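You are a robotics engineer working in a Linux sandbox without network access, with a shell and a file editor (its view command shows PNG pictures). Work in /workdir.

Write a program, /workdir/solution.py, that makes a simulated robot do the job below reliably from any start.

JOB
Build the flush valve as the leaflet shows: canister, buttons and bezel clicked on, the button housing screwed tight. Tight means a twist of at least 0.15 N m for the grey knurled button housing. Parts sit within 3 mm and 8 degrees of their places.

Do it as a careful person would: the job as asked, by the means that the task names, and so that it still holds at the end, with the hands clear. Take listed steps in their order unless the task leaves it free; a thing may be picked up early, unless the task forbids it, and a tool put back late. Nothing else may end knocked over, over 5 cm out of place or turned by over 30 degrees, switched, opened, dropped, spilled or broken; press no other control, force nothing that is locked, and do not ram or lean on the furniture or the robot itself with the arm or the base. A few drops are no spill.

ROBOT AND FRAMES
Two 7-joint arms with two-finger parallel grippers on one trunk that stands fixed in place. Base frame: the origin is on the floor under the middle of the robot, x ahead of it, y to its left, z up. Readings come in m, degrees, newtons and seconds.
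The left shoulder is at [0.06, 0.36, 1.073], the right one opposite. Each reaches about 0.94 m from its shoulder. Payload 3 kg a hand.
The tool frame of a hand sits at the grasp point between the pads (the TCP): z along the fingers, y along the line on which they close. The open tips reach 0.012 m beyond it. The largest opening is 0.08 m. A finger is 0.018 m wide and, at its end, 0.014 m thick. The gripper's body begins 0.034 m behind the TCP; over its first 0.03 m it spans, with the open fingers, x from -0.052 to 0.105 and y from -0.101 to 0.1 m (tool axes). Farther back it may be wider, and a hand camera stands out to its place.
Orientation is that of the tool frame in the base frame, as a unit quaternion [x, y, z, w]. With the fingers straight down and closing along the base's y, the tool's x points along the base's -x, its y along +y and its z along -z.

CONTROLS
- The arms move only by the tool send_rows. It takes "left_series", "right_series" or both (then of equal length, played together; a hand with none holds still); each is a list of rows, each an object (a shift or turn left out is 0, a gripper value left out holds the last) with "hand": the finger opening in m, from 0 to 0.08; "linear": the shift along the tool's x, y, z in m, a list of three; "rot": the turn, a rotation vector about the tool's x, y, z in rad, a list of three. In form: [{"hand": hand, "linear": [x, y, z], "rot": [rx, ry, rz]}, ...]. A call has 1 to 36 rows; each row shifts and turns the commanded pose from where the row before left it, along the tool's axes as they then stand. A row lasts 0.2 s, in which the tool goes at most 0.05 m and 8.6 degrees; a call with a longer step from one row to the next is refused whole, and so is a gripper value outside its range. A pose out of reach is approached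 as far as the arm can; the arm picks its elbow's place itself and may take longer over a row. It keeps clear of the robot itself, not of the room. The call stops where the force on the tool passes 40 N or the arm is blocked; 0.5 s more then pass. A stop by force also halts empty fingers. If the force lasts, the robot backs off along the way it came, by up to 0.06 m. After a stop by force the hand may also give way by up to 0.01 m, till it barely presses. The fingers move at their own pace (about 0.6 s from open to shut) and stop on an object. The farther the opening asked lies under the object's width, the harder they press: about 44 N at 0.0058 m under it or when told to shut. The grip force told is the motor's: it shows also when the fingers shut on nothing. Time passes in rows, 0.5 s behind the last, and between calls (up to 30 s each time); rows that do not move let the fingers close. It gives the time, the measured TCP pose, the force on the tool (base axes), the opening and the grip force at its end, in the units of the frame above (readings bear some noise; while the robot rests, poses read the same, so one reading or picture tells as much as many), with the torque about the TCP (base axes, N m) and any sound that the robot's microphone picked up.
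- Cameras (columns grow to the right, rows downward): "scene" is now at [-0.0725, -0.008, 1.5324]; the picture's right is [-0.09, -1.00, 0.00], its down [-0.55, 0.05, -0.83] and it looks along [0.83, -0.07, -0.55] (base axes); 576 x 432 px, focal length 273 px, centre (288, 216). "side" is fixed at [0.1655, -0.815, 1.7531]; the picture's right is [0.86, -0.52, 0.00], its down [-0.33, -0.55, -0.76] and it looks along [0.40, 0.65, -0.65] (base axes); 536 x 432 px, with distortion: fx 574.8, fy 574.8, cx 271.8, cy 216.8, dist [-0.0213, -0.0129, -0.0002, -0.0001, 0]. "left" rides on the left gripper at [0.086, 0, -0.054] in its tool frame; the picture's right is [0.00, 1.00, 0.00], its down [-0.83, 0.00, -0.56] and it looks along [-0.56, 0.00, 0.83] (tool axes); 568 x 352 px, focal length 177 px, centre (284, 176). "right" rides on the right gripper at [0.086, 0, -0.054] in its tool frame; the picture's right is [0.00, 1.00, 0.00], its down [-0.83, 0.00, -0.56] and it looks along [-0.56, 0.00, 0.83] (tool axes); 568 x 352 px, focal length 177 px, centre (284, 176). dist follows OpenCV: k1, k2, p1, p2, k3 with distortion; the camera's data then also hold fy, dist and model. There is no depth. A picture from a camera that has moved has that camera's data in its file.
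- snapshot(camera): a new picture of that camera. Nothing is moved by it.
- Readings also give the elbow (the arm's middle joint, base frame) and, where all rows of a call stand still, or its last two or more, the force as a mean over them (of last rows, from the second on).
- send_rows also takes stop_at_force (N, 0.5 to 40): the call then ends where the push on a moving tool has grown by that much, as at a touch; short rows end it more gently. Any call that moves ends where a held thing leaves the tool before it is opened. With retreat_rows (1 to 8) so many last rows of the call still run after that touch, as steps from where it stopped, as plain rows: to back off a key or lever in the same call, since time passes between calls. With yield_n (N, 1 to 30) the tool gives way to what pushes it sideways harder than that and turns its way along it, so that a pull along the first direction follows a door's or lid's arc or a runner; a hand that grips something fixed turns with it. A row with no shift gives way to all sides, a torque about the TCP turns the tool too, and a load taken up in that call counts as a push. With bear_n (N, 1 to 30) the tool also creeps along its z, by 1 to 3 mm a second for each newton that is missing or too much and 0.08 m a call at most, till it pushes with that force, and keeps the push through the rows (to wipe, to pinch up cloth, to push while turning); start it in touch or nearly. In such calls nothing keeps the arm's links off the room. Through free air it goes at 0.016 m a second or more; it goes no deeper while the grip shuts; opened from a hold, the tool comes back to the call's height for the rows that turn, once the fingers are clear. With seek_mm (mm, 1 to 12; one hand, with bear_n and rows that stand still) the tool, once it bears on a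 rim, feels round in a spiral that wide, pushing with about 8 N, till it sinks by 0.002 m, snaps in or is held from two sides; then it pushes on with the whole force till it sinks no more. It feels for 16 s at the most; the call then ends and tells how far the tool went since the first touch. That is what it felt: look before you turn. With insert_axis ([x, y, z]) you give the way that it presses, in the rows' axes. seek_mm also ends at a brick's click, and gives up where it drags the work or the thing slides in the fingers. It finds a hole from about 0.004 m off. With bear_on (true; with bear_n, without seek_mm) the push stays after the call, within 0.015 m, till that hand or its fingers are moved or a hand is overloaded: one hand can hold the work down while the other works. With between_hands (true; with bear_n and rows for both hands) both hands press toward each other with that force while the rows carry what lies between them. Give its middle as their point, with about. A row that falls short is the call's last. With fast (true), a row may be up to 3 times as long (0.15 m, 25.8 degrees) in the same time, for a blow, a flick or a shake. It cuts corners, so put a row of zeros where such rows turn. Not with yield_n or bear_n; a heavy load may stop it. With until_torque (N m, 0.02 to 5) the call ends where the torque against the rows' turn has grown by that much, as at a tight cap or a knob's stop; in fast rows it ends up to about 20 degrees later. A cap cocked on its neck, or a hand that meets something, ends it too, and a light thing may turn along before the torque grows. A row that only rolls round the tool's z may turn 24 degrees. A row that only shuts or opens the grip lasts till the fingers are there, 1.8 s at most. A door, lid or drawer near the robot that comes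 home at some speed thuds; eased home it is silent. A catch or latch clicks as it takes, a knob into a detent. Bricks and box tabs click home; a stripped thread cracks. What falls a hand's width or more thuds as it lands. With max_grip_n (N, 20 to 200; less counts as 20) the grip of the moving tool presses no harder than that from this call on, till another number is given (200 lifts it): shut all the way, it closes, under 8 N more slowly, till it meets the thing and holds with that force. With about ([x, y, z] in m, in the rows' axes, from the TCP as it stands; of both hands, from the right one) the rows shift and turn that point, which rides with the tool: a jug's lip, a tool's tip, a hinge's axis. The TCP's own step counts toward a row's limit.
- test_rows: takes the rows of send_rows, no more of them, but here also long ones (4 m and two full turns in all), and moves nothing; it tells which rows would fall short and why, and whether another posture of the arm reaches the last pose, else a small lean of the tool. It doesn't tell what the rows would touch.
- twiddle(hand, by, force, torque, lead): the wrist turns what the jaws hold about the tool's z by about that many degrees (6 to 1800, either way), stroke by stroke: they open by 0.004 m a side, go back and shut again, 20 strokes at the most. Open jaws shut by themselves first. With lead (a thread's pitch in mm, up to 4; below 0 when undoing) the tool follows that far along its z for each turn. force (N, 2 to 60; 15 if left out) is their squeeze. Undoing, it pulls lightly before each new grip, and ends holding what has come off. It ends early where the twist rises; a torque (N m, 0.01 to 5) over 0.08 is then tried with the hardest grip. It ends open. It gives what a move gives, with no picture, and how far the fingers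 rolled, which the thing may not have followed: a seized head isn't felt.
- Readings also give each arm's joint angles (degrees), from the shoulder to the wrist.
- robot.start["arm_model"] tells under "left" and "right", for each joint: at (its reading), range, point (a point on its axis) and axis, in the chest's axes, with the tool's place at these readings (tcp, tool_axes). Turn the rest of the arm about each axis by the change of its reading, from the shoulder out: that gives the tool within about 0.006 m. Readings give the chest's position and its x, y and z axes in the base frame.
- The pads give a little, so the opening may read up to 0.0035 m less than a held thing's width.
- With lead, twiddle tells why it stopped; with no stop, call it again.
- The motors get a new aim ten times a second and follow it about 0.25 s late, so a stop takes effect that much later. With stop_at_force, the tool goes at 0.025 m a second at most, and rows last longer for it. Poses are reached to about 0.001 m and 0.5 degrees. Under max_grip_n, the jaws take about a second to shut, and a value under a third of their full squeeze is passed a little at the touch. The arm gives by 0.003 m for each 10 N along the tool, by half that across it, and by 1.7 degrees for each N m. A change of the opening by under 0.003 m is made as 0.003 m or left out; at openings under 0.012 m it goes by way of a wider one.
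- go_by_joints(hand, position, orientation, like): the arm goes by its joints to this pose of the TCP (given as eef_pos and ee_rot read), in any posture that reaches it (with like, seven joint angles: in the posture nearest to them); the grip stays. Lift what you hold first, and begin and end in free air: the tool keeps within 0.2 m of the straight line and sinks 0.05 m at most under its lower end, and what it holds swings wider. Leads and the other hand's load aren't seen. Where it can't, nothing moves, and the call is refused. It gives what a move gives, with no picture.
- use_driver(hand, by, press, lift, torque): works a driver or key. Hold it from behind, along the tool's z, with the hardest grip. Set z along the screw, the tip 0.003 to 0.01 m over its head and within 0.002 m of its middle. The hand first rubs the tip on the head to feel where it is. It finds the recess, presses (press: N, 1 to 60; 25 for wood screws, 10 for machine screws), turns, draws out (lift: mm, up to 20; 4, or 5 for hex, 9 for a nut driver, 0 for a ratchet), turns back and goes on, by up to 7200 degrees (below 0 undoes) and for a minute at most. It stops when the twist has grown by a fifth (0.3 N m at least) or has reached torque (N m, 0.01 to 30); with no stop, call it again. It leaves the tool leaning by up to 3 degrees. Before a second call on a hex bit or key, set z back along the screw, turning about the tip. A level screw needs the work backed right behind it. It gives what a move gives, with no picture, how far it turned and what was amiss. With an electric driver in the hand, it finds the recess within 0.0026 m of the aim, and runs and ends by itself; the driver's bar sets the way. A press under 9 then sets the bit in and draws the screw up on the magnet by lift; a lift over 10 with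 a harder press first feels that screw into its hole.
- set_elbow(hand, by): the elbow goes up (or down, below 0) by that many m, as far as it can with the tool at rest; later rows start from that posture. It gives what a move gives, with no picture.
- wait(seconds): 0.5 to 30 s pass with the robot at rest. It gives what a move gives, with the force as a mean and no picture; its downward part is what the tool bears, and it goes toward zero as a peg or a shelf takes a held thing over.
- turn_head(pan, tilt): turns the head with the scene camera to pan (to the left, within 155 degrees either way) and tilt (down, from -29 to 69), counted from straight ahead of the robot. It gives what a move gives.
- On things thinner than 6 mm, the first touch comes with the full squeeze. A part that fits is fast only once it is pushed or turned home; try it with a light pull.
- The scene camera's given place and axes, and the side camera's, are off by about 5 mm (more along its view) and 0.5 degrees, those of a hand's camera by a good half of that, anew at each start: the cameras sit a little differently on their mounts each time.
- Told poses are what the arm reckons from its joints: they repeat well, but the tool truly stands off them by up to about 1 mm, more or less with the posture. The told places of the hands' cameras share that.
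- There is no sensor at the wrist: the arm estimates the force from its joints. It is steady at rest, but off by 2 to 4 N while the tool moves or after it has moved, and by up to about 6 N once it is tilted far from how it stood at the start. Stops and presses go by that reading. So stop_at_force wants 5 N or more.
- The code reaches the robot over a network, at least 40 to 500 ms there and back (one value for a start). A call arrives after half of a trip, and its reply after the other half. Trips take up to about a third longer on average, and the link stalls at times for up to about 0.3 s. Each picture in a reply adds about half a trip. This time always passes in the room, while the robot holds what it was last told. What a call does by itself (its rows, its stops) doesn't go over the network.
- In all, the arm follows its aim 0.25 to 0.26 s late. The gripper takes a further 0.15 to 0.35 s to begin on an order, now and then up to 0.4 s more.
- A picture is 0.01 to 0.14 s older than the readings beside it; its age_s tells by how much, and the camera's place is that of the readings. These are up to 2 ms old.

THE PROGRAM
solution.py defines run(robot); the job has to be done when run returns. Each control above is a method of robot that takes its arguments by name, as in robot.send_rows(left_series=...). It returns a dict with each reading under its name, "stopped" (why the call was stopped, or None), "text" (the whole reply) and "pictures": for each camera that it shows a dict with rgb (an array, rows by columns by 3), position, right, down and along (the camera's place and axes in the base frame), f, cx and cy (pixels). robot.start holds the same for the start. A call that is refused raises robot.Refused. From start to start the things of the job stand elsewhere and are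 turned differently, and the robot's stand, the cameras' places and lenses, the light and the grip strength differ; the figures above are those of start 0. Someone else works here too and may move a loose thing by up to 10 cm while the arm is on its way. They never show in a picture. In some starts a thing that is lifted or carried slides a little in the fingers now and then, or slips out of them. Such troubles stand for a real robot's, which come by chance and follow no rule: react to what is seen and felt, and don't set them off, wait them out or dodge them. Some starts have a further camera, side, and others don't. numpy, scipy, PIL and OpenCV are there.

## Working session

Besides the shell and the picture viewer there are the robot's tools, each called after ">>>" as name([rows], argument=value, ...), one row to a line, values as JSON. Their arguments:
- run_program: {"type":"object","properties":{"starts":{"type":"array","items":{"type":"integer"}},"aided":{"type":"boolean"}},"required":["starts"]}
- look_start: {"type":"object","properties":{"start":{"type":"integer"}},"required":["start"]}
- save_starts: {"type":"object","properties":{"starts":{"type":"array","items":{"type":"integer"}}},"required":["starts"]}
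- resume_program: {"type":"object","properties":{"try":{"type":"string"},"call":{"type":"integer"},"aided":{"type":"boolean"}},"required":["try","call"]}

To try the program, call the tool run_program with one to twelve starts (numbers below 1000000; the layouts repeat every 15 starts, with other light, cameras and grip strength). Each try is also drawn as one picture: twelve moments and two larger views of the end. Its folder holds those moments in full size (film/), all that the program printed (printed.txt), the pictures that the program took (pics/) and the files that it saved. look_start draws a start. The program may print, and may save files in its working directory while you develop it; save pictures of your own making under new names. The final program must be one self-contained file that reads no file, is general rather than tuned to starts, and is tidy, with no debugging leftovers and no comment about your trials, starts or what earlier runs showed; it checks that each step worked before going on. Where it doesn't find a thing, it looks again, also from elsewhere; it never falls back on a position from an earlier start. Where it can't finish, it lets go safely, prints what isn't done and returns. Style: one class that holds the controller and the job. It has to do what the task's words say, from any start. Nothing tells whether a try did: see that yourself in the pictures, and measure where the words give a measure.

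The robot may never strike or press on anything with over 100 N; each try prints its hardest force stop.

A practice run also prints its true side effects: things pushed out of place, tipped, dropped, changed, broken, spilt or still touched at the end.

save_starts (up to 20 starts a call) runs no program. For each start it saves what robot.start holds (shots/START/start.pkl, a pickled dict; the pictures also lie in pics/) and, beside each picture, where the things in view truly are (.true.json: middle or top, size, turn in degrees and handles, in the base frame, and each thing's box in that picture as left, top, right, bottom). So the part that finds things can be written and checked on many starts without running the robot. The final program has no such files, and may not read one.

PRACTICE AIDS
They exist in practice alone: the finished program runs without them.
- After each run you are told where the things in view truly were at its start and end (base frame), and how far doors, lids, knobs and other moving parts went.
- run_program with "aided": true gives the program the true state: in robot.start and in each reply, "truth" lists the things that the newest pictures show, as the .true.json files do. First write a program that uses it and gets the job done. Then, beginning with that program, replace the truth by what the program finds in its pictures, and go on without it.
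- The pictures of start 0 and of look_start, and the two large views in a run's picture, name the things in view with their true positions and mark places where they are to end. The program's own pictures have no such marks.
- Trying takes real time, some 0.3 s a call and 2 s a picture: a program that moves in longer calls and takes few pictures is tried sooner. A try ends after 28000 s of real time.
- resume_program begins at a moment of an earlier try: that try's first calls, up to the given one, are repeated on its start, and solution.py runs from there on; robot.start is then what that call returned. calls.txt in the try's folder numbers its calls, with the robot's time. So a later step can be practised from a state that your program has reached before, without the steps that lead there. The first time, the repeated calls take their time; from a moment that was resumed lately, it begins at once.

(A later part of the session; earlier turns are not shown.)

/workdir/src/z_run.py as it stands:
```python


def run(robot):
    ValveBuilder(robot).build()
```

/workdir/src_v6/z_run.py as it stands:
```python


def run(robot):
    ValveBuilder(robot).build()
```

```bash
cd /workdir && ls && wc -l src/*.py && cat mk.sh && cat final.py
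```

```text
__pycache__
base.py
e1.py
e2.py
e3.py
e4.py
exp.sh
final.py
final_v1.py
kin.py
last.sh
lay.py
leaflets.pkl
m1.py
m2.py
meas.py
mk.sh
mont.py
o1.py
o10.py
o2.py
o3.py
o4.py
o5.py
o6.py
o7.py
o8.py
o9.py
off.py
pics
rep.py
runs
shots
sm.py
solution.py
src
src_v1
src_v2
src_v3
src_v4
src_v5
src_v6
start0
val5.pkl
  413 src/a_head.py
  310 src/b_robot.py
  237 src/b_search.py
  584 src/c_job.py
   88 src/dev.py
    8 src/x1.py
   11 src/x2.py
   12 src/x3.py
   23 src/x4.py
    9 src/x5.py
   19 src/x6.py
   27 src/x7.py
   39 src/x8.py
    4 src/z_run.py
 1784 total
#!/bin/bash
# mk.sh xfile [state.pkl ...]
cd /workdir/src; cat [a-c]_*.py dev.py > ../solution.py; x=$1; shift
if [ -n "$1" ]; then echo "BLOB=[" >> ../solution.py; for f in "$@"; do echo "'$(base64 -w0 /workdir/$f)'," >> ../solution.py; done; echo "]" >> ../solution.py; fi
cat $x.py >> ../solution.py; python -m py_compile ../solution.py
"""Writes the tidy single file from src/, without the development hooks."""
import ast, glob, sys
src=''.join(open(f).read() for f in sorted(glob.glob('/workdir/src/[a-c]_*.py'))+['/workdir/src/z_run.py'])
HOOKS={'log','tr','yaws','report','checkpoint','note','mishap'}
drop=set()
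for n in ast.walk(ast.parse(src)):
    if isinstance(n,ast.Expr) and isinstance(n.value,ast.Call) and isinstance(n.value.func,ast.Attribute) and n.value.func.attr in HOOKS \
            and getattr(n.value.func.value,'id','')=='self': drop|=set(range(n.lineno,n.end_lineno+1))
out=''.join(l for i,l in enumerate(src.splitlines(True),1) if i not in drop)
out=out.replace('[:count]\n\nclass Trouble','[:count]\n\n\nclass Trouble')
tree=ast.parse(out)
names=[n.id for n in ast.walk(tree) if isinstance(n,ast.Name) and isinstance(n.ctx,ast.Load)]+[n.attr for n in ast.walk(tree) if isinstance(n,ast.Attribute) and isinstance(n.ctx,ast.Load)]
for n in ast.walk(tree):
    if isinstance(n,ast.FunctionDef):
        if n.name not in names and n.name not in('run','__init__'): print('unused function',n.name)
        loads={m.id for m in ast.walk(n) if isinstance(m,ast.Name) and isinstance(m.ctx,ast.Load)}
        for m in {m.id for m in ast.walk(n) if isinstance(m,ast.Name) and isinstance(m.ctx,ast.Store)}|{a.arg for a in n.args.args}:
            if m not in loads and m not in('_','self'): print('unused variable',n.name,m)
for n in tree.body:
    if isinstance(n,ast.Assign):
        for m in ast.walk(n.targets[0]):
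            if isinstance(m,ast.Name) and m.id not in names: print('unused constant',m.id)
cls=[n for n in tree.body if isinstance(n,ast.ClassDef)][-1]
known={n.name for n in cls.body if isinstance(n,ast.FunctionDef)}|{n.attr for n in ast.walk(cls) if isinstance(n,ast.Attribute) and isinstance(n.ctx,ast.Store)}
for n in ast.walk(cls):
    if isinstance(n,ast.Attribute) and getattr(n.value,'id','')=='self' and n.attr not in known: print('unknown',n.attr,n.lineno)
print('lines',out.count('\n'),'over 120:',[i for i,l in enumerate(out.splitlines(),1) if len(l)>120])
open(sys.argv[1] if len(sys.argv)>1 else '/workdir/solution.py','w').write(out)
```

```bash
cd /workdir && cat src/a_head.py src/b_robot.py
```

```text
"""Builds the dual flush valve of the leaflet with two arms and their hand cameras."""
from collections import namedtuple
from contextlib import suppress
from functools import lru_cache
from itertools import product
from types import SimpleNamespace

import cv2
import numpy as np
from scipy.spatial.transform import Rotation

MM = 0.001
TABLE = 0.74
UP = np.array([0.0, 0.0, 1.0])
HANDS = ('left', 'right')

# The robot. SENSE is the sign of the last joint's turn when the hand turns left.
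SHOULDER = {'left': np.array([0.06, 0.36, 1.073]), 'right': np.array([0.06, -0.36, 1.073])}
SENSE = {'left': 1, 'right': -1}
UPPER_ARM, FOREARM, FOREARM_SKEW, WRIST_BACK, WRIST_SIDE = 0.3265, 0.3925, 0.211, 0.207, 0.088
FINGERS_DOWN = np.diag([-1.0, 1.0, -1.0])
CAMERA_PLACE = np.array([0.086, 0.0, -0.054])
CAMERA_AXES = Rotation.from_matrix([[0, -0.8274, -0.5616], [1, 0, 0], [0, -0.5616, 0.8274]]).as_matrix()

# Parts as upright cylinders in mm: x, y, radius (below 0: a bore), foot, top, and the edges
# that show well in a picture (t: top rim, b: bottom rim, s: the two sides).
SHAPES = {
    'seat': [(0, 0, 46.3, 0, 11.5, 't'), (0, 0, 31.2, 11, 35.3, 'ts'), (0, 0, 7.9, 35, 83, 'ts'),
             (0, 0, 6.1, 83, 84.8, 't'), (58, 0, 19, 0, 50.7, 'ts'), (58, 0, -15.6, 20, 50.7, 't')],
    'washer': [(0, 0, 23, 0, 6, 'tb'), (0, 0, -9, 0, 6, 't')],
    'tube': [(0, 0, 23.3, 0, 3.5, 'tb'), (0, 0, 11.3, 3.5, 104, 'ts'), (0, 0, -9, 0, 104, '')],
    'float': [(0, 0, 22.5, 0, 31.5, 'tsb'), (0, 0, -12.4, 0, 31.5, 't')],
    'ring': [(0, 0, 18.8, 0, 9.5, 't'), (0, 0, -12.8, 0, 9.5, 't')],
    'canister': [(0, 0, 28.8, 0, 85, 'tsb'), (0, 0, 16.5, 85, 111.5, 'ts'), (0, 0, -12.3, 0, 111.5, 't')],
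    'pipe': [(0, 0, 15, 0, 125, 'tsb'), (0, 0, -11.5, 0, 125, 't')],
    'brace': [(-29, 0, 22.6, 0, 10, 't'), (29, 0, 22.6, 0, 10, 't'), (-15, 0, 22.5, 0, 10, ''),
              (0, 0, 22.5, 0, 10, ''), (15, 0, 22.5, 0, 10, ''), (-29, 0, -16.9, 0, 10, 't'),
              (29, 0, -16.9, 0, 10, 't')],
    'housing': [(0, 0, 27.4, 0, 24, 'sb'), (0, 0, 24, 24, 40, 'ts'), (-9.5, 0, -6.8, 25, 40, 't'),
                (13.5, 0, -5.3, 25, 40, 't'), (0, 0, -17, 0, 11, '')],
    'green rod': [(0, 0, 4.7, 0, 30, 'ts')],
    'blue rod': [(0, 0, 6.2, 0, 30, 'ts')],
    'small button': [(0, 0, 8.0, 0, 17.3, 't'), (0, 0, 3, 17, 18, 't')],
    'large button': [(0, 0, 11.4, 0, 17.3, 't'), (0, 0, 4.5, 17, 18, 't')],
    'bezel': [(0, 0, 27.2, 0, 33, 't'), (-9.5, 0, -12.3, 0, 33, 't'), (13.5, 0, -9, 0, 33, 't'),
              (0, 0, -24.3, 0, 15.5, '')],
    'board': [(x, 0, 30, 0, 8, '') for x in range(-75, 76, 25)]
             + [(-70, 0, 6, 8, 28, ''), (-15, 0, 10, 8, 18, ''), (25, 0, 8, 8, 18, ''), (70, 0, 11, 8, 35, '')],
}
CYLINDERS = {name: np.array([c[:5] for c in shape], float) * MM for name, shape in SHAPES.items()}

# Colours against the table's: the logs of red over green, of blue over green and of the brightness.
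COLOURS = {
    'seat': (-0.07, 0.11, 0.1), 'washer': (1.43, -0.16, -1.3), 'tube': (-0.05, 0.11, -1.5),
    'float': (0.03, -1.36, -0.25), 'ring': (-0.07, 0.12, -0.1), 'canister': (-0.75, 0.85, -1.05),
    'pipe': (-0.06, 0.11, 0.1), 'brace': (0.59, -0.85, -0.55), 'housing': (-0.1, 0.19, 0.05),
    'green rod': (-0.85, -0.7, -1.2), 'blue rod': (-0.65, 0.85, -1.05), 'small button': (-0.09, 0.1, -0.1),
    'large button': (-0.08, 0.16, 0.0), 'bezel': (-0.08, 0.11, -0.3),
}
# The parts that come on the board: how far along it, and how high they stand (mm).
ON_BOARD = {'washer': (-70, 18), 'blue rod': (-15, 8), 'green rod': (25, 8), 'pipe': (70, 8)}
# How far the top end dips, in degrees, when a part lies on its side.
DIPS = {'tube': 6.8, 'housing': 11}
CELL = 0.002
# A lead to a lost thing: its score, where it points, and the poses that it gives.
Lead = namedtuple('Lead', 'score place poses')
LIKELY, SURE = 0.52, 0.66
HALF = {'left': np.array([0.75, 0.19, TABLE]), 'right': np.array([0.75, -0.19, TABLE])}

# The steps of the leaflet, in mm, N and degrees. mate: the part that takes it; place: its foot on that
# part; entry: how far above that place it first meets something; width, grip: the pads' distance and
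# least height on it; floor: how far the fingertips may go down; push: the force for threading it on;
# click: the force that clicks it home; symmetry: the turn after which it fits again (0: any).
Step = namedtuple('Step', 'mate place entry width grip floor push click symmetry')
STEPS = {
    'seat': Step(None, (0, 0, 0), 0, 16, 74, 36, 8, 0, 360),
    'washer': Step('seat', (0, 0, 36), 49, 46, 5, -10, 6, 0, 0),
    'tube': Step('seat', (0, 0, 42), 43, 22.6, 92, 0, 10, 0, 0),
    'float': Step('tube', (0, 0, 4), 100, 44.8, 25, 0, 8, 0, 0),
    'ring': Step('tube', (0, 0, 36), 68, 37.2, 0, 0, 7, 0, 0),
    'canister': Step('seat', (0, 0, 36), 110, 33, 102, 85, 12, 28, 0),
    'pipe': Step('seat', (58, 0, 22), 28, 30, 114, 0, 12, 0, 0),
    'brace': Step('canister', (29, 0, 85), 27, 45, 0, 0, 8, 0, 180),
    'housing': Step('canister', (0, 0, 101), 11, 48, 0, 23, 10, 0, 360),
    'green rod': Step('housing', (13.5, 0, 24), 16, 9.5, 29, 0, 8, 0, 0),
    'blue rod': Step('housing', (-9.5, 0, 24), 16, 12.5, 29, 0, 8, 0, 0),
    'small button': Step('housing', (13.5, 0, 45), 9, 16.5, 0, 0, 11, 14, 0),
    'large button': Step('housing', (-9.5, 0, 45), 9, 24, 0, 0, 11, 14, 0),
    'bezel': Step('housing', (0, 0, 24.5), 38.5, 54.5, 24, 0, 9, 18, 360),
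}
PLAY = 0.012
# The brace is taken across its middle or by the wall at one end: where along it, the width, and the hand's headings.
BRACE_HOLDS = [(0, 45, 0, 180), (-47.5, 8.3, 90, 180), (47.5, 8.3, 90, 180)]
# The housing's thread: the turn until it seats and how far it sinks by that, the rise of the twist that counts
# as tight, and how far the hand turns on while the clamped brace is dragged round against the pipe.
THREAD_TURN, THREAD_LENGTH, TIGHT, BRACE_DRAG = 733, 0.006, 0.4, 13
NUDGES = [r * MM * np.array([np.cos(a), np.sin(a), 0]) for r, count in ((0, 1), (0.7, 4), (1.4, 6))
          for a in np.arange(count) * 2 * np.pi / count + r]


def pose(p, R=None):
    """The 4 x 4 matrix of a place and a turn."""
    T = np.eye(4)
    T[:3, 3] = p
    if R is not None:
        T[:3, :3] = R
    return T


def apply(T, points):
    return np.asarray(points) @ T[:3, :3].T + T[:3, 3]


def invert(T):
    return pose(-T[:3, :3].T @ T[:3, 3], T[:3, :3].T)


def shifted(T, by):
    return pose(T[:3, 3] + by, T[:3, :3])


def turn(rotvec):
    return Rotation.from_rotvec(rotvec).as_matrix()


def yawed(degrees):
    return turn(UP * np.radians(degrees))


def yaw_of(T):
    return np.degrees(np.arctan2(T[1, 0], T[0, 0]))


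def tilt_of(T):
    return np.degrees(np.arccos(np.clip(T[2, 2], -1, 1)))


def heading_along(T):
    """Where the top end of a lying part points."""
    return np.degrees(np.arctan2(T[1, 2], T[0, 2]))


def toppled(T):
    return tilt_of(T) > 45


def askew(T):
    return tilt_of(T) > 5


def leaning(name, T):
    return askew(T) and abs(abs(tilt_of(T) - 90) - DIPS.get(name, 0)) > 8


def spun(things, about, degrees):
    """The things' poses, turned about the upright through a point."""
    return {name: pose(about, yawed(degrees)) @ shifted(T, -about) for name, T in things.items()}


def difference(A, B):
    """How far two poses are apart, a radian counting as 0.1 m."""
    return np.linalg.norm((A - B)[:3, 3]) + 0.1 * Rotation.from_matrix(A[:3, :3] @ B[:3, :3].T).magnitude()


def wrap(degrees, period=360):
    return (degrees + period / 2) % period - period / 2


def hand_axes(heading, pitch=0.0):
    """Fingers down, the camera looking along the heading, the tips leaning that way by pitch."""
    return yawed(heading) @ turn([0, -np.radians(pitch), 0]) @ FINGERS_DOWN


def bearing(hand, p):
    return np.degrees(np.arctan2(p[1] - SHOULDER[hand][1], p[0] - SHOULDER[hand][0]))


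def lean_of(T):
    """The least turn that takes the fingers from straight down to where they point, as a rotation vector."""
    axis = np.cross(T[:3, 2], UP)
    return axis / (np.linalg.norm(axis) + 1e-9) * np.radians(180 - tilt_of(T))


def wrist_roll(hand, T):
    """About what the last joint would read at this tool pose without the lean."""
    across = turn(-lean_of(T)) @ T[:3, 1]
    return wrap(SENSE[hand] * (np.degrees(np.arctan2(-across[0], across[1])) - bearing(hand, T[:3, 3])) + 45) - 45


def heading_of(hand, T):
    """The hand's heading, counted the way round that the last joint permits."""
    return bearing(hand, T[:3, 3]) + SENSE[hand] * wrist_roll(hand, T)


def upright(hand, p, heading, symmetry=360):
    """The tool pose at p with the fingers down, as near to that heading as the last joint permits."""
    roll = wrap(wrist_roll(hand, pose(p, hand_axes(heading))) + 45, symmetry) - 45
    return pose(p, hand_axes(bearing(hand, p) + SENSE[hand] * np.clip(roll, -190, 100)))


def nearest_hand(p):
    """The left hand if it reaches p with ease, else the nearer one."""
    return min(HANDS, key=lambda hand: max(np.linalg.norm((p - SHOULDER[hand])[:2]), 0.77))


def posture(hand, T):
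    """With the elbow up: how far the arm could still stretch, the wrist's place and its three joint angles."""
    fingers = T[:3, 2]
    flange = T[:3, 3] - WRIST_BACK * fingers
    forearm = flange - SHOULDER[hand]
    for _ in range(3):
        side = forearm - (forearm @ fingers) * fingers
        side /= np.linalg.norm(side) + 1e-9
        wrist = flange - WRIST_SIDE * side
        span = np.linalg.norm(wrist - SHOULDER[hand])
        bend = np.arccos(min((FOREARM ** 2 + span ** 2 - UPPER_ARM ** 2) / (2 * FOREARM * span), 1))
        dip = np.arcsin((SHOULDER[hand] - wrist)[2] / span) + bend + FOREARM_SKEW
        out, across, _ = yawed(bearing(hand, wrist)).T
        forearm = np.cos(dip) * out - np.sin(dip) * UP
    hinge = np.cross(side, fingers)
    angles = np.degrees([np.arctan2(np.cross(across, hinge) @ forearm, across @ hinge), np.arccos(forearm @ fingers),
                         SENSE[hand] * np.arctan2(np.cross(T[:3, 1], hinge) @ fingers, T[:3, 1] @ hinge)])
    return SimpleNamespace(spare=UPPER_ARM + FOREARM - span, wrist=wrist, twist=abs(angles[0]), bend=angles[1],
                           roll=wrap(angles[2] + 45) - 45)


def spare_reach(hand, T):
    return posture(hand, T).spare


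def within_reach(hand, T):
    """The pose, drawn toward the shoulder if the arm would be stretched out there."""
    arm = posture(hand, T)
    inward = (SHOULDER[hand] - arm.wrist) * [1, 1, 0]
    return shifted(T, inward / np.linalg.norm(inward) * max(0.005 - arm.spare, 0))


def grid(xs, ys, zs):
    return np.stack(np.meshgrid(xs, ys, zs), -1).reshape(-1, 3)


def table_cells(middle, depth, width):
    """A map of points on the table, reaching that far from the middle along x and y."""
    xs, ys = middle[0] + np.arange(-depth, depth, CELL), middle[1] + np.arange(-width, width, CELL)
    return grid(xs, ys, [TABLE]).reshape(len(ys), len(xs), 3)


def gripper_points(opening):
    """Points on the fingers, the body and the camera, in the tool frame."""
    finger = np.vstack([grid([-9, -3, 3, 9], [0, 7, 14], [12, 3, -6]),
                        grid([-10.5, 0, 10.5], [2, 11, 20], [-15]),
                        grid([-10.5, 0, 10.5], [2, 14, 26], [-26])]) * MM + [0, opening / 2, 0]
    body = np.vstack([grid(np.linspace(-52, 36, 9), np.linspace(-101, 101, 19), [-34]),
                      grid([-52, 36], np.linspace(-101, 101, 11), [-55, -80, -105]),
                      grid(np.linspace(47, 105, 6), np.linspace(-30, 30, 6), [-34]),
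                      grid([105], np.linspace(-30, 30, 5), [-50, -65, -80]),
                      grid([-60, 60], [-45, 0, 45], [-130, -170, -210])]) * MM
    return np.vstack([finger, finger * [1, -1, 1], body])


def inside_gripper(points, opening):
    x, y, z = np.abs(points[..., 0]), np.abs(points[..., 1]) - opening / 2, points[..., 2]
    finger = (x < 0.0115) & (z < 0.0135) & (y > -0.002) & (y < 0.016 + 0.3 * (0.012 - z))
    return finger | ((z < -0.032) & (x < 0.03))


def middle_of(name, T):
    return apply(T, UP * height_of(name) / 2)


def lowest(name, T):
    return apply(T, hull_points(name))[:, 2].min()


def lying_pose(name, p, heading):
    """A part that lies on its side with its middle over p, its top end pointing along the heading."""
    R = yawed(heading) @ turn([0, np.radians(90 + DIPS.get(name, 0)), 0])
    return pose(p - R[:, 2] * [1, 1, 0] * height_of(name) / 2 - UP * lowest(name, pose(np.zeros(3), R)), R)


def jolted(name, T, dice):
    """The pose shifted and turned about the part's foot or middle by chance, and brought down again."""
    shift, *swing = dice.choice([(2, 4, 4), (4, 10, 10), (6, 25, 25), (3, 0, 15), (3, 0, 90)])
    pivot = apply(T, UP * height_of(name) * dice.choice([0, 0.5, 0.5]))
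    jolt = pose(pivot + dice.normal(0, shift * MM, 3), turn(dice.normal(0, np.radians(swing)[[0, 0, 1]])))
    moved = jolt @ shifted(T, -pivot)
    return shifted(moved, UP * (dice.choice([max(lowest(name, T), TABLE), TABLE]) - lowest(name, moved)))


def apart(name, T, things):
    """Whether a part could be there without overlapping any of the things."""
    p = middle_of(name, T)[:2]
    return all(np.linalg.norm(middle_of(other, W)[:2] - p) > 0.8 * (CYLINDERS[name][0, 2] + CYLINDERS[other][0, 2])
               and np.linalg.norm(apply(W, CYLINDERS[other][:, :3] * [1, 1, 0])[:, :2] - p, axis=1).min() > 0.015
               for other, W in things.items() if other not in (name, 'board'))


def touches(name, points, margin):
    """Whether any of the points, given in the part's frame, comes within the margin of its outside."""
    return any(np.any((np.hypot(points[:, 0] - x, points[:, 1] - y) < r + margin)
                      & (points[:, 2] > foot - margin) & (points[:, 2] < top + margin))
               for x, y, r, foot, top in CYLINDERS[name])


def inside_part(name, points):
    """Which points, given in the part's frame, lie in its material."""
    solid = np.zeros(points.shape[:-1], bool)
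    for x, y, r, foot, top in CYLINDERS[name]:
        within = (points[..., 0] - x) ** 2 + (points[..., 1] - y) ** 2 < (r - 0.15 * MM) ** 2
        slack = 0.05 * MM if r < 0 else -0.05 * MM
        within &= (points[..., 2] > foot - abs(slack)) & (points[..., 2] < top + slack)
        solid = solid | within if r > 0 else solid & ~within
    return solid


def height_of(name):
    return CYLINDERS[name][:, 4].max()


def radius_of(name):
    c = CYLINDERS[name]
    return (np.hypot(c[:, 0], c[:, 1]) + c[:, 2]).max()


@lru_cache
def hull_points(name):
    """Points on the rims of a part, in its frame."""
    a = np.radians(np.arange(0, 360, 30))
    return np.vstack([np.c_[x + r * np.cos(a), y + r * np.sin(a), np.full(12, z)]
                      for x, y, r, foot, top in CYLINDERS[name] if r > 0 for z in (foot, top)])


@lru_cache
def core_points(name):
    """Points spread through the upper half of a part's material, in its frame."""
    across = np.linspace(-1, 1, 25) * radius_of(name)
< truncated lines 337-457 >
...ed home, and those that have popped open and not yet closed again."""
        for sound in sounds.split(', '):
            if sound == 'pop':
                self.undone += 1
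            elif sound == 'snap' and self.undone:
                self.undone -= 1
            elif sound == 'snap':
                self.clicks += 1

    def missing(self, name, why):
        """Notes that a part has to be looked for, and gives the trouble to raise."""
        if name in self.built:
            self.lost['seat'] = self.world['seat'][:3, 3]
        else:
            self.lost[name] = middle_of(name, self.world.pop(name))
        return Trouble(why)

    def read_pose(self, hand):
        R = Rotation.from_quat(self.reading[hand + '_ee_rot']).as_matrix()
        return pose(self.reading[hand + '_eef_pos'], R)

    def tool(self, hand):
        """The measured tool pose, in the frame that this hand's camera reports in."""
        return shifted(self.read_pose(hand), self.offset[hand])

    def opening(self, hand):
        return self.reading[hand + '_gripper_width']

    def push(self, hand):
        """The upward force on the tool."""
        return self.reading[hand + '_contact_force'][2]

    def path(self, hand, start, goal, step):
        """Evenly spaced poses from start to goal, the wrist going round the way that it can."""
        first, last = heading_of(hand, start), heading_of(hand, goal)
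        lean, swing, shift = lean_of(start), lean_of(goal) - lean_of(start), goal[:3, 3] - start[:3, 3]
        angle = abs(last - first) + np.degrees(np.linalg.norm(swing))
        count = int(max(1, np.ceil(np.linalg.norm(shift) / step), np.ceil(angle / 8)))
        return [pose(start[:3, 3] + s * shift, turn(lean + s * swing) @ hand_axes(first + s * (last - first)))
                for s in np.arange(1, count + 1) / count]

    def move(self, hand, *goals, step=0.04, opening=None, rest=1, **options):
        """Takes the tool through the goals on straight lines. Returns why it stopped, or None."""
        poses = [self.aim[hand]]
        for goal in goals:
            poses += self.path(hand, poses[-1], shifted(goal, -self.offset[hand]), step)
            poses += poses[-1:]
        poses = poses[:-1] + poses[-1:] * rest
        poses[1:] = [within_reach(hand, T) for T in poses[1:]]
        rows = []
        for before, after in zip(poses, poses[1:]):
            change = invert(before) @ after
            rows.append({'linear': change[:3, 3].tolist(),
                         'rot': Rotation.from_matrix(change[:3, :3]).as_rotvec().tolist()})
        if opening is not None:
            rows[0]['hand'] = float(opening)
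        for first in range(0, len(rows), 36):
            stopped = self.call('send_rows', **{hand + '_series': rows[first:first + 36]}, **options)['stopped']
            if stopped:
                self.aim[hand] = self.read_pose(hand)
                return stopped
        miss = invert(poses[-1]) @ self.read_pose(hand)
        shift, swing = miss[:3, 3], Rotation.from_matrix(miss[:3, :3]).as_rotvec()
        size = np.linalg.norm(shift) + 0.1 * np.linalg.norm(swing)
        trust = 0.5 if size < 0.0015 else 1.0
        self.aim[hand] = poses[-1] @ pose(trust * shift, turn(trust * swing))
        return 'it fell short' if size > 0.012 else None

    def go(self, hand, *goals, **options):
        """A move through free air."""
        stopped = self.move(hand, *goals, **options)
        if stopped:
            raise Trouble(f'the {hand} arm stopped: {stopped}')

    def aimed(self, hand):
        return shifted(self.aim[hand], self.offset[hand])

    def set_fingers(self, hand, opening, **options):
        self.call('send_rows', **{hand + '_series': [{'hand': float(np.clip(opening, 0, 0.08))}, {}, {}]}, **options)

    def clearance(self, points, skip=()):
        """The least gap between these points and the known things, each as a column on the table."""
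        gap = 1.0
        for name, T in self.world.items():
            if name in skip or np.linalg.norm(points[:, :2] - T[:2, 3], axis=1).min() > 0.15:
                continue
            for x, y, r, foot, top in CYLINDERS[name]:
                if r > 0:
                    ends = apply(T, [[x, y, foot], [x, y, top]])
                    for end in np.linspace(*ends, 8) + UP * r if askew(T) else ends[1:]:
                        side = np.linalg.norm(points[:, :2] - end[:2], axis=1) - r
                        over = points[:, 2] - end[2]
                        outside = np.hypot(np.maximum(side, 0), np.maximum(over, 0))
                        gap = min(gap, np.where(outside > 0, outside, np.maximum(side, over)).min())
        return min(gap, self.leaflet_gap(points))

    def leaflet_gap(self, points):
        """The least gap between these points and the leaflet, which leans back on its stand."""
        if self.leaflet is None:
            return 1.0
        x, y, z = apply(invert(self.leaflet), points).T
        return np.maximum.reduce([np.abs(y) - 0.213, 0.342 * z - 0.94 * x, z - 0.265]).min() - 0.005

    def bulk(self, hand, opening=None):
        """Points of the gripper and of what it holds, in the tool frame."""
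        points = gripper_points(self.opening(hand) if opening is None else opening)
        held = self.held[hand]
        return np.vstack([points, apply(held.pose, hull_points(held.name))]) if held else points

    def travel(self, hand, goal, opening=None, rest=1):
        """Goes to the goal by way of a height that clears everything between."""
        start = self.aimed(hand)
        points = self.bulk(hand) if opening is None else np.vstack([self.bulk(hand), self.bulk(hand, opening)])

        def room(T):
            return min(self.clearance(apply(T, points)), apply(T, points)[:, 2].min() - TABLE + 0.004)

        def free(a, b, margin):
            return all(room(T) > margin for T in self.path(hand, a, b, 0.015))

        ends, step = min(room(start), room(goal)), 0.02 if self.held[hand] else 0.04
        if ends > 0.004 and free(start, goal, min(0.015, ends - 0.001)):
            return self.go(hand, goal, step=step, opening=opening, rest=rest)
        for z in np.arange(max(start[2, 3], goal[2, 3]), 1.15, 0.015):
            over = [shifted(T, UP * (z - T[2, 3])) for T in (start, goal)]
            if free(*over, 0.015):
                return self.go(hand, *over, goal, step=step, opening=opening, rest=rest)
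        raise Trouble(f'no free way for the {hand} arm')

    def park(self, hand):
        p = SHOULDER[hand] + [0.48, 0.06 * SENSE[hand], -0.08]
        if np.linalg.norm(self.aimed(hand)[:3, 3] - p) > 0.01:
            self.travel(hand, pose(p, hand_axes(bearing(hand, p))), rest=0)

    # ------------------------------------------------------------------ seeing

    def snap(self, hand):
        picture = self.call('snapshot', camera=hand)['pictures'][hand]
        axes = Rotation.from_matrix(np.array([picture[k] for k in ('right', 'down', 'along')]).T).as_matrix()
        tool = pose(picture['position'], axes) @ invert(pose(CAMERA_PLACE, CAMERA_AXES))
        self.offset[hand] += 0.6 * (tool[:3, 3] - self.tool(hand)[:3, 3])
        view = SimpleNamespace(hand=hand, tool=tool, f=picture['f'],
                               centre=np.array([picture['cx'], picture['cy']]) - 0.5,
                               image=cv2.GaussianBlur(picture['rgb'].astype(np.float32), (0, 0), 0.6))
        view.strength, view.depth = edge_strength(view.image), self.gripper_depth(view, self.opening(hand))
        return view

    def gripper_depth(self, view, opening):
        """For each pixel, how far the camera can see before the gripper is in the way."""
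        rows, columns = view.image.shape[:2]
        rays = grid(np.arange(2, columns, 4), np.arange(2, rows, 4), [view.f]) - [*view.centre, 0]
        depths = np.arange(0.02, 0.14, 0.002)
        hits = np.array([inside_gripper(apply(self.mount[view.hand], rays * d / view.f), opening) for d in depths]).T
        depth = np.where(hits.any(1), depths[hits.argmax(1)], 9).reshape(len(range(2, rows, 4)), -1)
        return cv2.erode(cv2.resize(np.float32(depth), (columns, rows), interpolation=cv2.INTER_NEAREST), None)

    def camera(self, view):
        return view.tool @ self.mount[view.hand]

    def project(self, view, points):
        q = apply(invert(self.camera(view)), points)
        return q[..., :2] / np.maximum(q[..., 2:], 1e-3) * view.f + view.centre

    def in_picture(self, view, points):
        """Which points are in the picture and not behind the gripper."""
        pixels = self.project(view, points)
        size = np.array(view.depth.shape[::-1])
        at = np.clip(pixels, 0, size - 1).round().astype(int)
        camera = self.camera(view)
        return (np.all((pixels > 4) & (pixels < size - 5), axis=-1)
                & ((points - camera[:3, 3]) @ camera[:3, 2] < view.depth[at[..., 1], at[..., 0]]))

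    def in_sight(self, view, points, things):
        """Which points are in the picture with none of the things before them."""
        seen = self.in_picture(view, points)
        rays = self.camera(view)[:3, 3] - points
        length = np.linalg.norm(rays, axis=1, keepdims=True)
        steps = np.r_[np.arange(0.7, 8, 0.9), np.arange(8, 40, 2), np.arange(40, 200, 4)] * MM
        trail = points[:, None] + np.minimum(steps / length, 1)[..., None] * rays[:, None]
        for name, T in things.items():
            middle = middle_of(name, T) - points
            along = np.clip((middle * rays).sum(1, keepdims=True) / length ** 2, 0, 1)
            near = seen & (np.linalg.norm(middle - along * rays, axis=1) < radius_of(name) + height_of(name) / 2)
            if near.any():
                seen[near] = ~inside_part(name, apply(invert(T), trail[near])).any(1)
        return seen

    def things_in(self, view):
        held = self.held[view.hand]
        return {**self.world, held.name: view.tool @ held.pose} if held else dict(self.world)

    def edges_of(self, view, name, placed, in_hand=False):
        """The points and tangents of a placed part's edges that this view shows, in the part's frame."""
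        T = placed[name]
        points, tangents = outline(name, apply(invert(T), self.camera(view)[:3, 3]), in_hand or askew(T))
        seen = self.in_sight(view, apply(T, points), {**self.things_in(view), **placed})
        return points[seen], tangents[seen]

    def match(self, view, T, edges, window):
        """For each edge point: its place, its miss in pixels, the contrast, and pixels per m of shift."""
        points = apply(T, edges[0])
        pixels = self.project(view, points)
        tangents = self.project(view, apply(T, edges[0] + 1e-4 * edges[1])) - pixels
        normals = tangents[:, ::-1] * [1, -1] / (np.linalg.norm(tangents, axis=1, keepdims=True) + 1e-9)
        miss, contrast = edge_offsets(view.image, pixels, normals, window)
        camera = self.camera(view)
        depth = (points - camera[:3, 3]) @ camera[:3, 2]
        slope = np.c_[normals * view.f, -(normals * (pixels - view.centre)).sum(1)] / depth[:, None]
        return points, miss, contrast, slope @ camera[:3, :3].T

    @staticmethod
    def weights(miss, contrast, window):
        return np.clip((contrast - 3) / 15, 0, 1) / (1 + (miss / max(0.35, window / 4)) ** 2) ** 2

    def fit(self, things, views, spread, windows=(5, 3, 2, 1.5, 1.5), in_hand=False):
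        """Moves the things as one onto their edges in the views; in_hand: poses are in the tool frame.

        spread: how far off they may be along (mm) and about (degrees) the frame's x, y, z.
        Returns their new poses and the share of their edges that were found there."""
        prior = np.diag(1 / (np.array(spread, float) * np.repeat([MM, np.pi / 180], 3) + 1e-7) ** 2)
        frames = [view.tool if in_hand else np.eye(4) for view in views]
        pivot = np.mean([middle_of(name, T) for name, T in things.items()], axis=0)
        motion, moved, edges, found, total = np.zeros(6), things, {}, 0, 0
        for round_, window in enumerate(windows):
            normal, pull, found, total = prior.copy(), -prior @ motion, 0, 0
            for k, (view, frame) in enumerate(zip(views, frames)):
                placed = {name: frame @ T for name, T in moved.items()}
                for name, T in placed.items():
                    if round_ % 2 == 0:
                        edges[k, name] = self.edges_of(view, name, placed, in_hand)
                    if len(edges[k, name][0]):
                        points, miss, contrast, slope = self.match(view, T, edges[k, name], window)
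                        lever = np.cross(points - apply(frame, pivot + motion[:3]), slope)
                        jacobian = np.c_[slope @ frame[:3, :3], lever @ frame[:3, :3]]
                        weighted = jacobian.T * self.weights(miss, contrast, window)
                        normal, pull = normal + weighted @ jacobian, pull + weighted @ miss
                        found += ((np.abs(miss) < 0.7) & (contrast > 5)).sum()
                        total += len(miss)
            motion += np.linalg.solve(normal, pull)
            change = pose(pivot + motion[:3], turn(motion[3:])) @ pose(-pivot)
            moved = {name: change @ T for name, T in things.items()}
        return moved, found / max(total, 20)

    def calibrate(self, hand, views, names, windows=(4, 3, 2, 1.5, 1.5)):
        """Refines the camera's mount together with the places of the named parts."""
        count = 6 + 3 * len(names)
        prior = np.diag(1 / np.r_[[5 * MM] * 3, [0.008] * 3, [3 * MM, 3 * MM, 0.05] * len(names)] ** 2)
        for window in windows:
            normal, pull = prior.copy(), np.zeros(count)
            for k, name in enumerate(names):
                T = self.world[name]
                for view in views:
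                    edge = self.edges_of(view, name, {name: T})
                    if len(edge[0]):
                        points, miss, contrast, slope = self.match(view, T, edge, window)
                        jacobian = np.zeros((len(miss), count))
                        jacobian[:, :3] = -slope @ view.tool[:3, :3]
                        jacobian[:, 3:6] = -np.cross(points - self.camera(view)[:3, 3], slope) @ view.tool[:3, :3]
                        jacobian[:, 6 + 3 * k:9 + 3 * k] = np.c_[slope[:, :2], np.cross(points - T[:3, 3], slope)[:, 2]]
                        weighted = jacobian.T * self.weights(miss, contrast, window)
                        normal, pull = normal + weighted @ jacobian, pull + weighted @ miss
            change = np.linalg.solve(normal, pull)
            mount = self.mount[hand]
            self.mount[hand] = pose(mount[:3, 3] + change[:3], turn(change[3:6]) @ mount[:3, :3])
            for name, (dx, dy, angle) in zip(names, change[6:].reshape(-1, 3)):
                T = self.world[name]
                self.world[name] = pose(T[:3, 3] + [dx, dy, 0], turn(UP * angle) @ T[:3, :3])
```

```bash
cd /workdir && sed -n 335,420p src/a_head.py; sed -n 1,48p src/b_robot.py
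```

```text
    """Points spread through the upper half of a part's material, in its frame."""
    across = np.linspace(-1, 1, 25) * radius_of(name)
    points = grid(across, across, np.linspace(0.5, 0.95, 4) * height_of(name))
    points = points[inside_part(name, points)]
    return points[np.linspace(0, len(points) - 1, 80).astype(int)]


def outline(name, eye, every):
    """Points and tangents of a part's clear edges, or of every edge, as seen from eye, all in the part's frame."""
    points, tangents, outside = [], [], []
    for (x, y, r, foot, top), (*_, edges) in zip(CYLINDERS[name], SHAPES[name]):
        edges = 'tb' + 's' * int(r > 0) if every else edges
        count = int(np.clip(abs(r) / MM * 3.5, 20, 64))
        a = (np.arange(count) + 0.3) * 2 * np.pi / count
        rings = [(a, np.full(count, z), dz) for z, dz, e in ((foot, 1, 'b'), (top, -1, 't')) if e in edges]
        away = np.hypot(eye[0] - x, eye[1] - y)
        if 's' in edges and away > 1.05 * r:
            z = np.linspace(foot, top, int(np.clip((top - foot) / MM / 2, 8, 30)) + 2)[1:-1]
            toward = np.arctan2(eye[1] - y, eye[0] - x)
            rings += [(np.full(len(z), toward + side * np.arccos(r / away)), z, 0) for side in (-1, 1)]
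        for a, z, dz in rings:
            radial = np.c_[np.cos(a), np.sin(a), 0 * a]
            points.append(np.c_[x + 0 * z, y + 0 * z, z] + abs(r) * radial)
            tangents.append(np.cross(UP, radial) if dz else np.tile(UP, (len(z), 1)))
            outside.append(points[-1] + (np.sign(r) * radial + dz * UP) * 0.3 * MM)
    real = ~inside_part(name, np.vstack(outside))
    return np.vstack(points)[real], np.vstack(tangents)[real]


def edge_offsets(image, pixels, normals, window):
    """How far along each normal the best edge within the window lies, and its contrast."""
    s = np.arange(-window - 1, window + 1.01, 0.25)
    along = normals[:, ::-1] * [1, -1]
    profile = 0
    for side in (-1, 0, 1):
        at = (pixels[:, None] + normals[:, None] * s[:, None] + side * along[:, None]).astype(np.float32)
        profile = profile + cv2.remap(image, at[..., 0], at[..., 1], cv2.INTER_CUBIC) / 3
    slope, s = np.linalg.norm(profile[:, 4:] - profile[:, :-4], axis=2), s[2:-2]
    peaks = slope[:, 1:-1] * ((slope[:, 1:-1] >= slope[:, :-2]) & (slope[:, 1:-1] > slope[:, 2:]))
    i = np.arange(len(pixels))
    j = (np.sqrt(peaks) * np.exp(-(s[1:-1] / window) ** 2)).argmax(1) + 1
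    a, b, c = slope[i, j - 1], slope[i, j], slope[i, j + 1]
    return s[j] + np.clip(0.125 * (a - c) / np.minimum(a - 2 * b + c, -1e-6), -0.25, 0.25), peaks[i, j - 1]


def edge_strength(image):
    """Near 1 on a clear edge and near 0 on a plain surface."""
    slope = sum(cv2.Sobel(image, -1, *order) ** 2 for order in ((1, 0), (0, 1))).sum(2) / 64
    return slope / (slope + 36)


def ring_support(field, radius):
    """For each cell of an edge field: how well edges follow a circle round it, and how much of that is seen."""
    cells = int(radius / CELL) + 3
    x, y = np.meshgrid(*[np.arange(-cells, cells + 1)] * 2)
    ring = np.exp(-(np.hypot(x, y) - radius / CELL) ** 2)
    angle = 2 * np.arctan2(y, x)
    cosine, sine, seen = (cv2.filter2D(layer, -1, np.float32(ring * wave / ring.sum()))
                          for layer, wave in zip(field, (np.cos(angle), np.sin(angle), 1)))
    return cosine + sine, seen


def side_view(name, heading):
    """A filter for the outline of a lying part from above: positive on its ends, negative on its sides."""
    cells = int(np.hypot(height_of(name) / 2, radius_of(name)) / CELL) + 4
    x, y = np.meshgrid(*[np.arange(-cells, cells + 1) * CELL] * 2)
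    along, across = np.moveaxis(np.stack([x, y], -1) @ yawed(heading)[:2, :2], -1, 0)
    along, across, lines = along + height_of(name) / 2, np.abs(across), 0
    for _, _, r, foot, top in CYLINDERS[name][CYLINDERS[name][:, 2] > 0]:
        lines = lines - np.exp(-((across - 1.06 * r) / (CELL + 0.05 * r)) ** 2) * ((along > foot) & (along < top))
        lines = lines + sum(np.exp(-((along - end) / (CELL + 0.1 * r)) ** 2) for end in (foot, top)) * (across < r) / 2
    return np.float32(lines / np.abs(lines).sum())


def peaks_of(scores, count):
    """The best local peaks in a stack of score maps, as (score, layer, row, column)."""
    best = cv2.GaussianBlur(scores.max(0), (0, 0), 1)
    cells = np.argwhere((best == cv2.dilate(best, np.ones((7, 7)))) & (best > 0.1))
    return sorted(((best[i, j], scores[:, i, j].argmax(), i, j) for i, j in cells), reverse=True)[:count]

class Trouble(Exception):
    """A step did not work."""


class ValveBuilder:
    def __init__(self, robot):
        self.robot = robot
        self.reading = dict(robot.start)
        self.clicks = self.undone = 0
        self.aim = {hand: self.read_pose(hand) for hand in HANDS}
        self.offset = {hand: np.zeros(3) for hand in HANDS}
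        self.mount = {hand: pose(CAMERA_PLACE, CAMERA_AXES) for hand in HANDS}
        self.held = {hand: None for hand in HANDS}
        self.world = {}
        self.leaflet = None
        self.built = []
        self.lost = {}
        self.home = None
        self.turned = 0.0
        self.drag = BRACE_DRAG
        self.attempt = 0
        self.dice = np.random.default_rng(0)

    # ------------------------------------------------------------------ moving

    def call(self, control, **arguments):
        """Uses a control, and notices when a part leaves the fingers."""
        try:
            reply = getattr(self.robot, control)(**arguments)
        except self.robot.Refused as refusal:
            raise Trouble(f'{control} was refused: {refusal}') from None
        self.reading.update(reply)
        self.note(control, arguments, reply)
        self.listen(reply.get('heard') or '')
        for hand, held in self.held.items():
            if held and (self.opening(hand) < held.width - 0.006 or 'left the tool' in (reply['stopped'] or '')):
                self.aim[hand], self.held[hand] = self.read_pose(hand), None
                self.world[held.name] = self.tool(hand) @ held.pose
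                raise self.missing(held.name, f'the {held.name} slipped out of the fingers')
        return reply

    def listen(self, sounds):
        """Counts the catches that have clicked home, and those that have popped open and not yet closed again."""
        for sound in sounds.split(', '):
            if sound == 'pop':
                self.undone += 1
            elif sound == 'snap' and self.undone:
```

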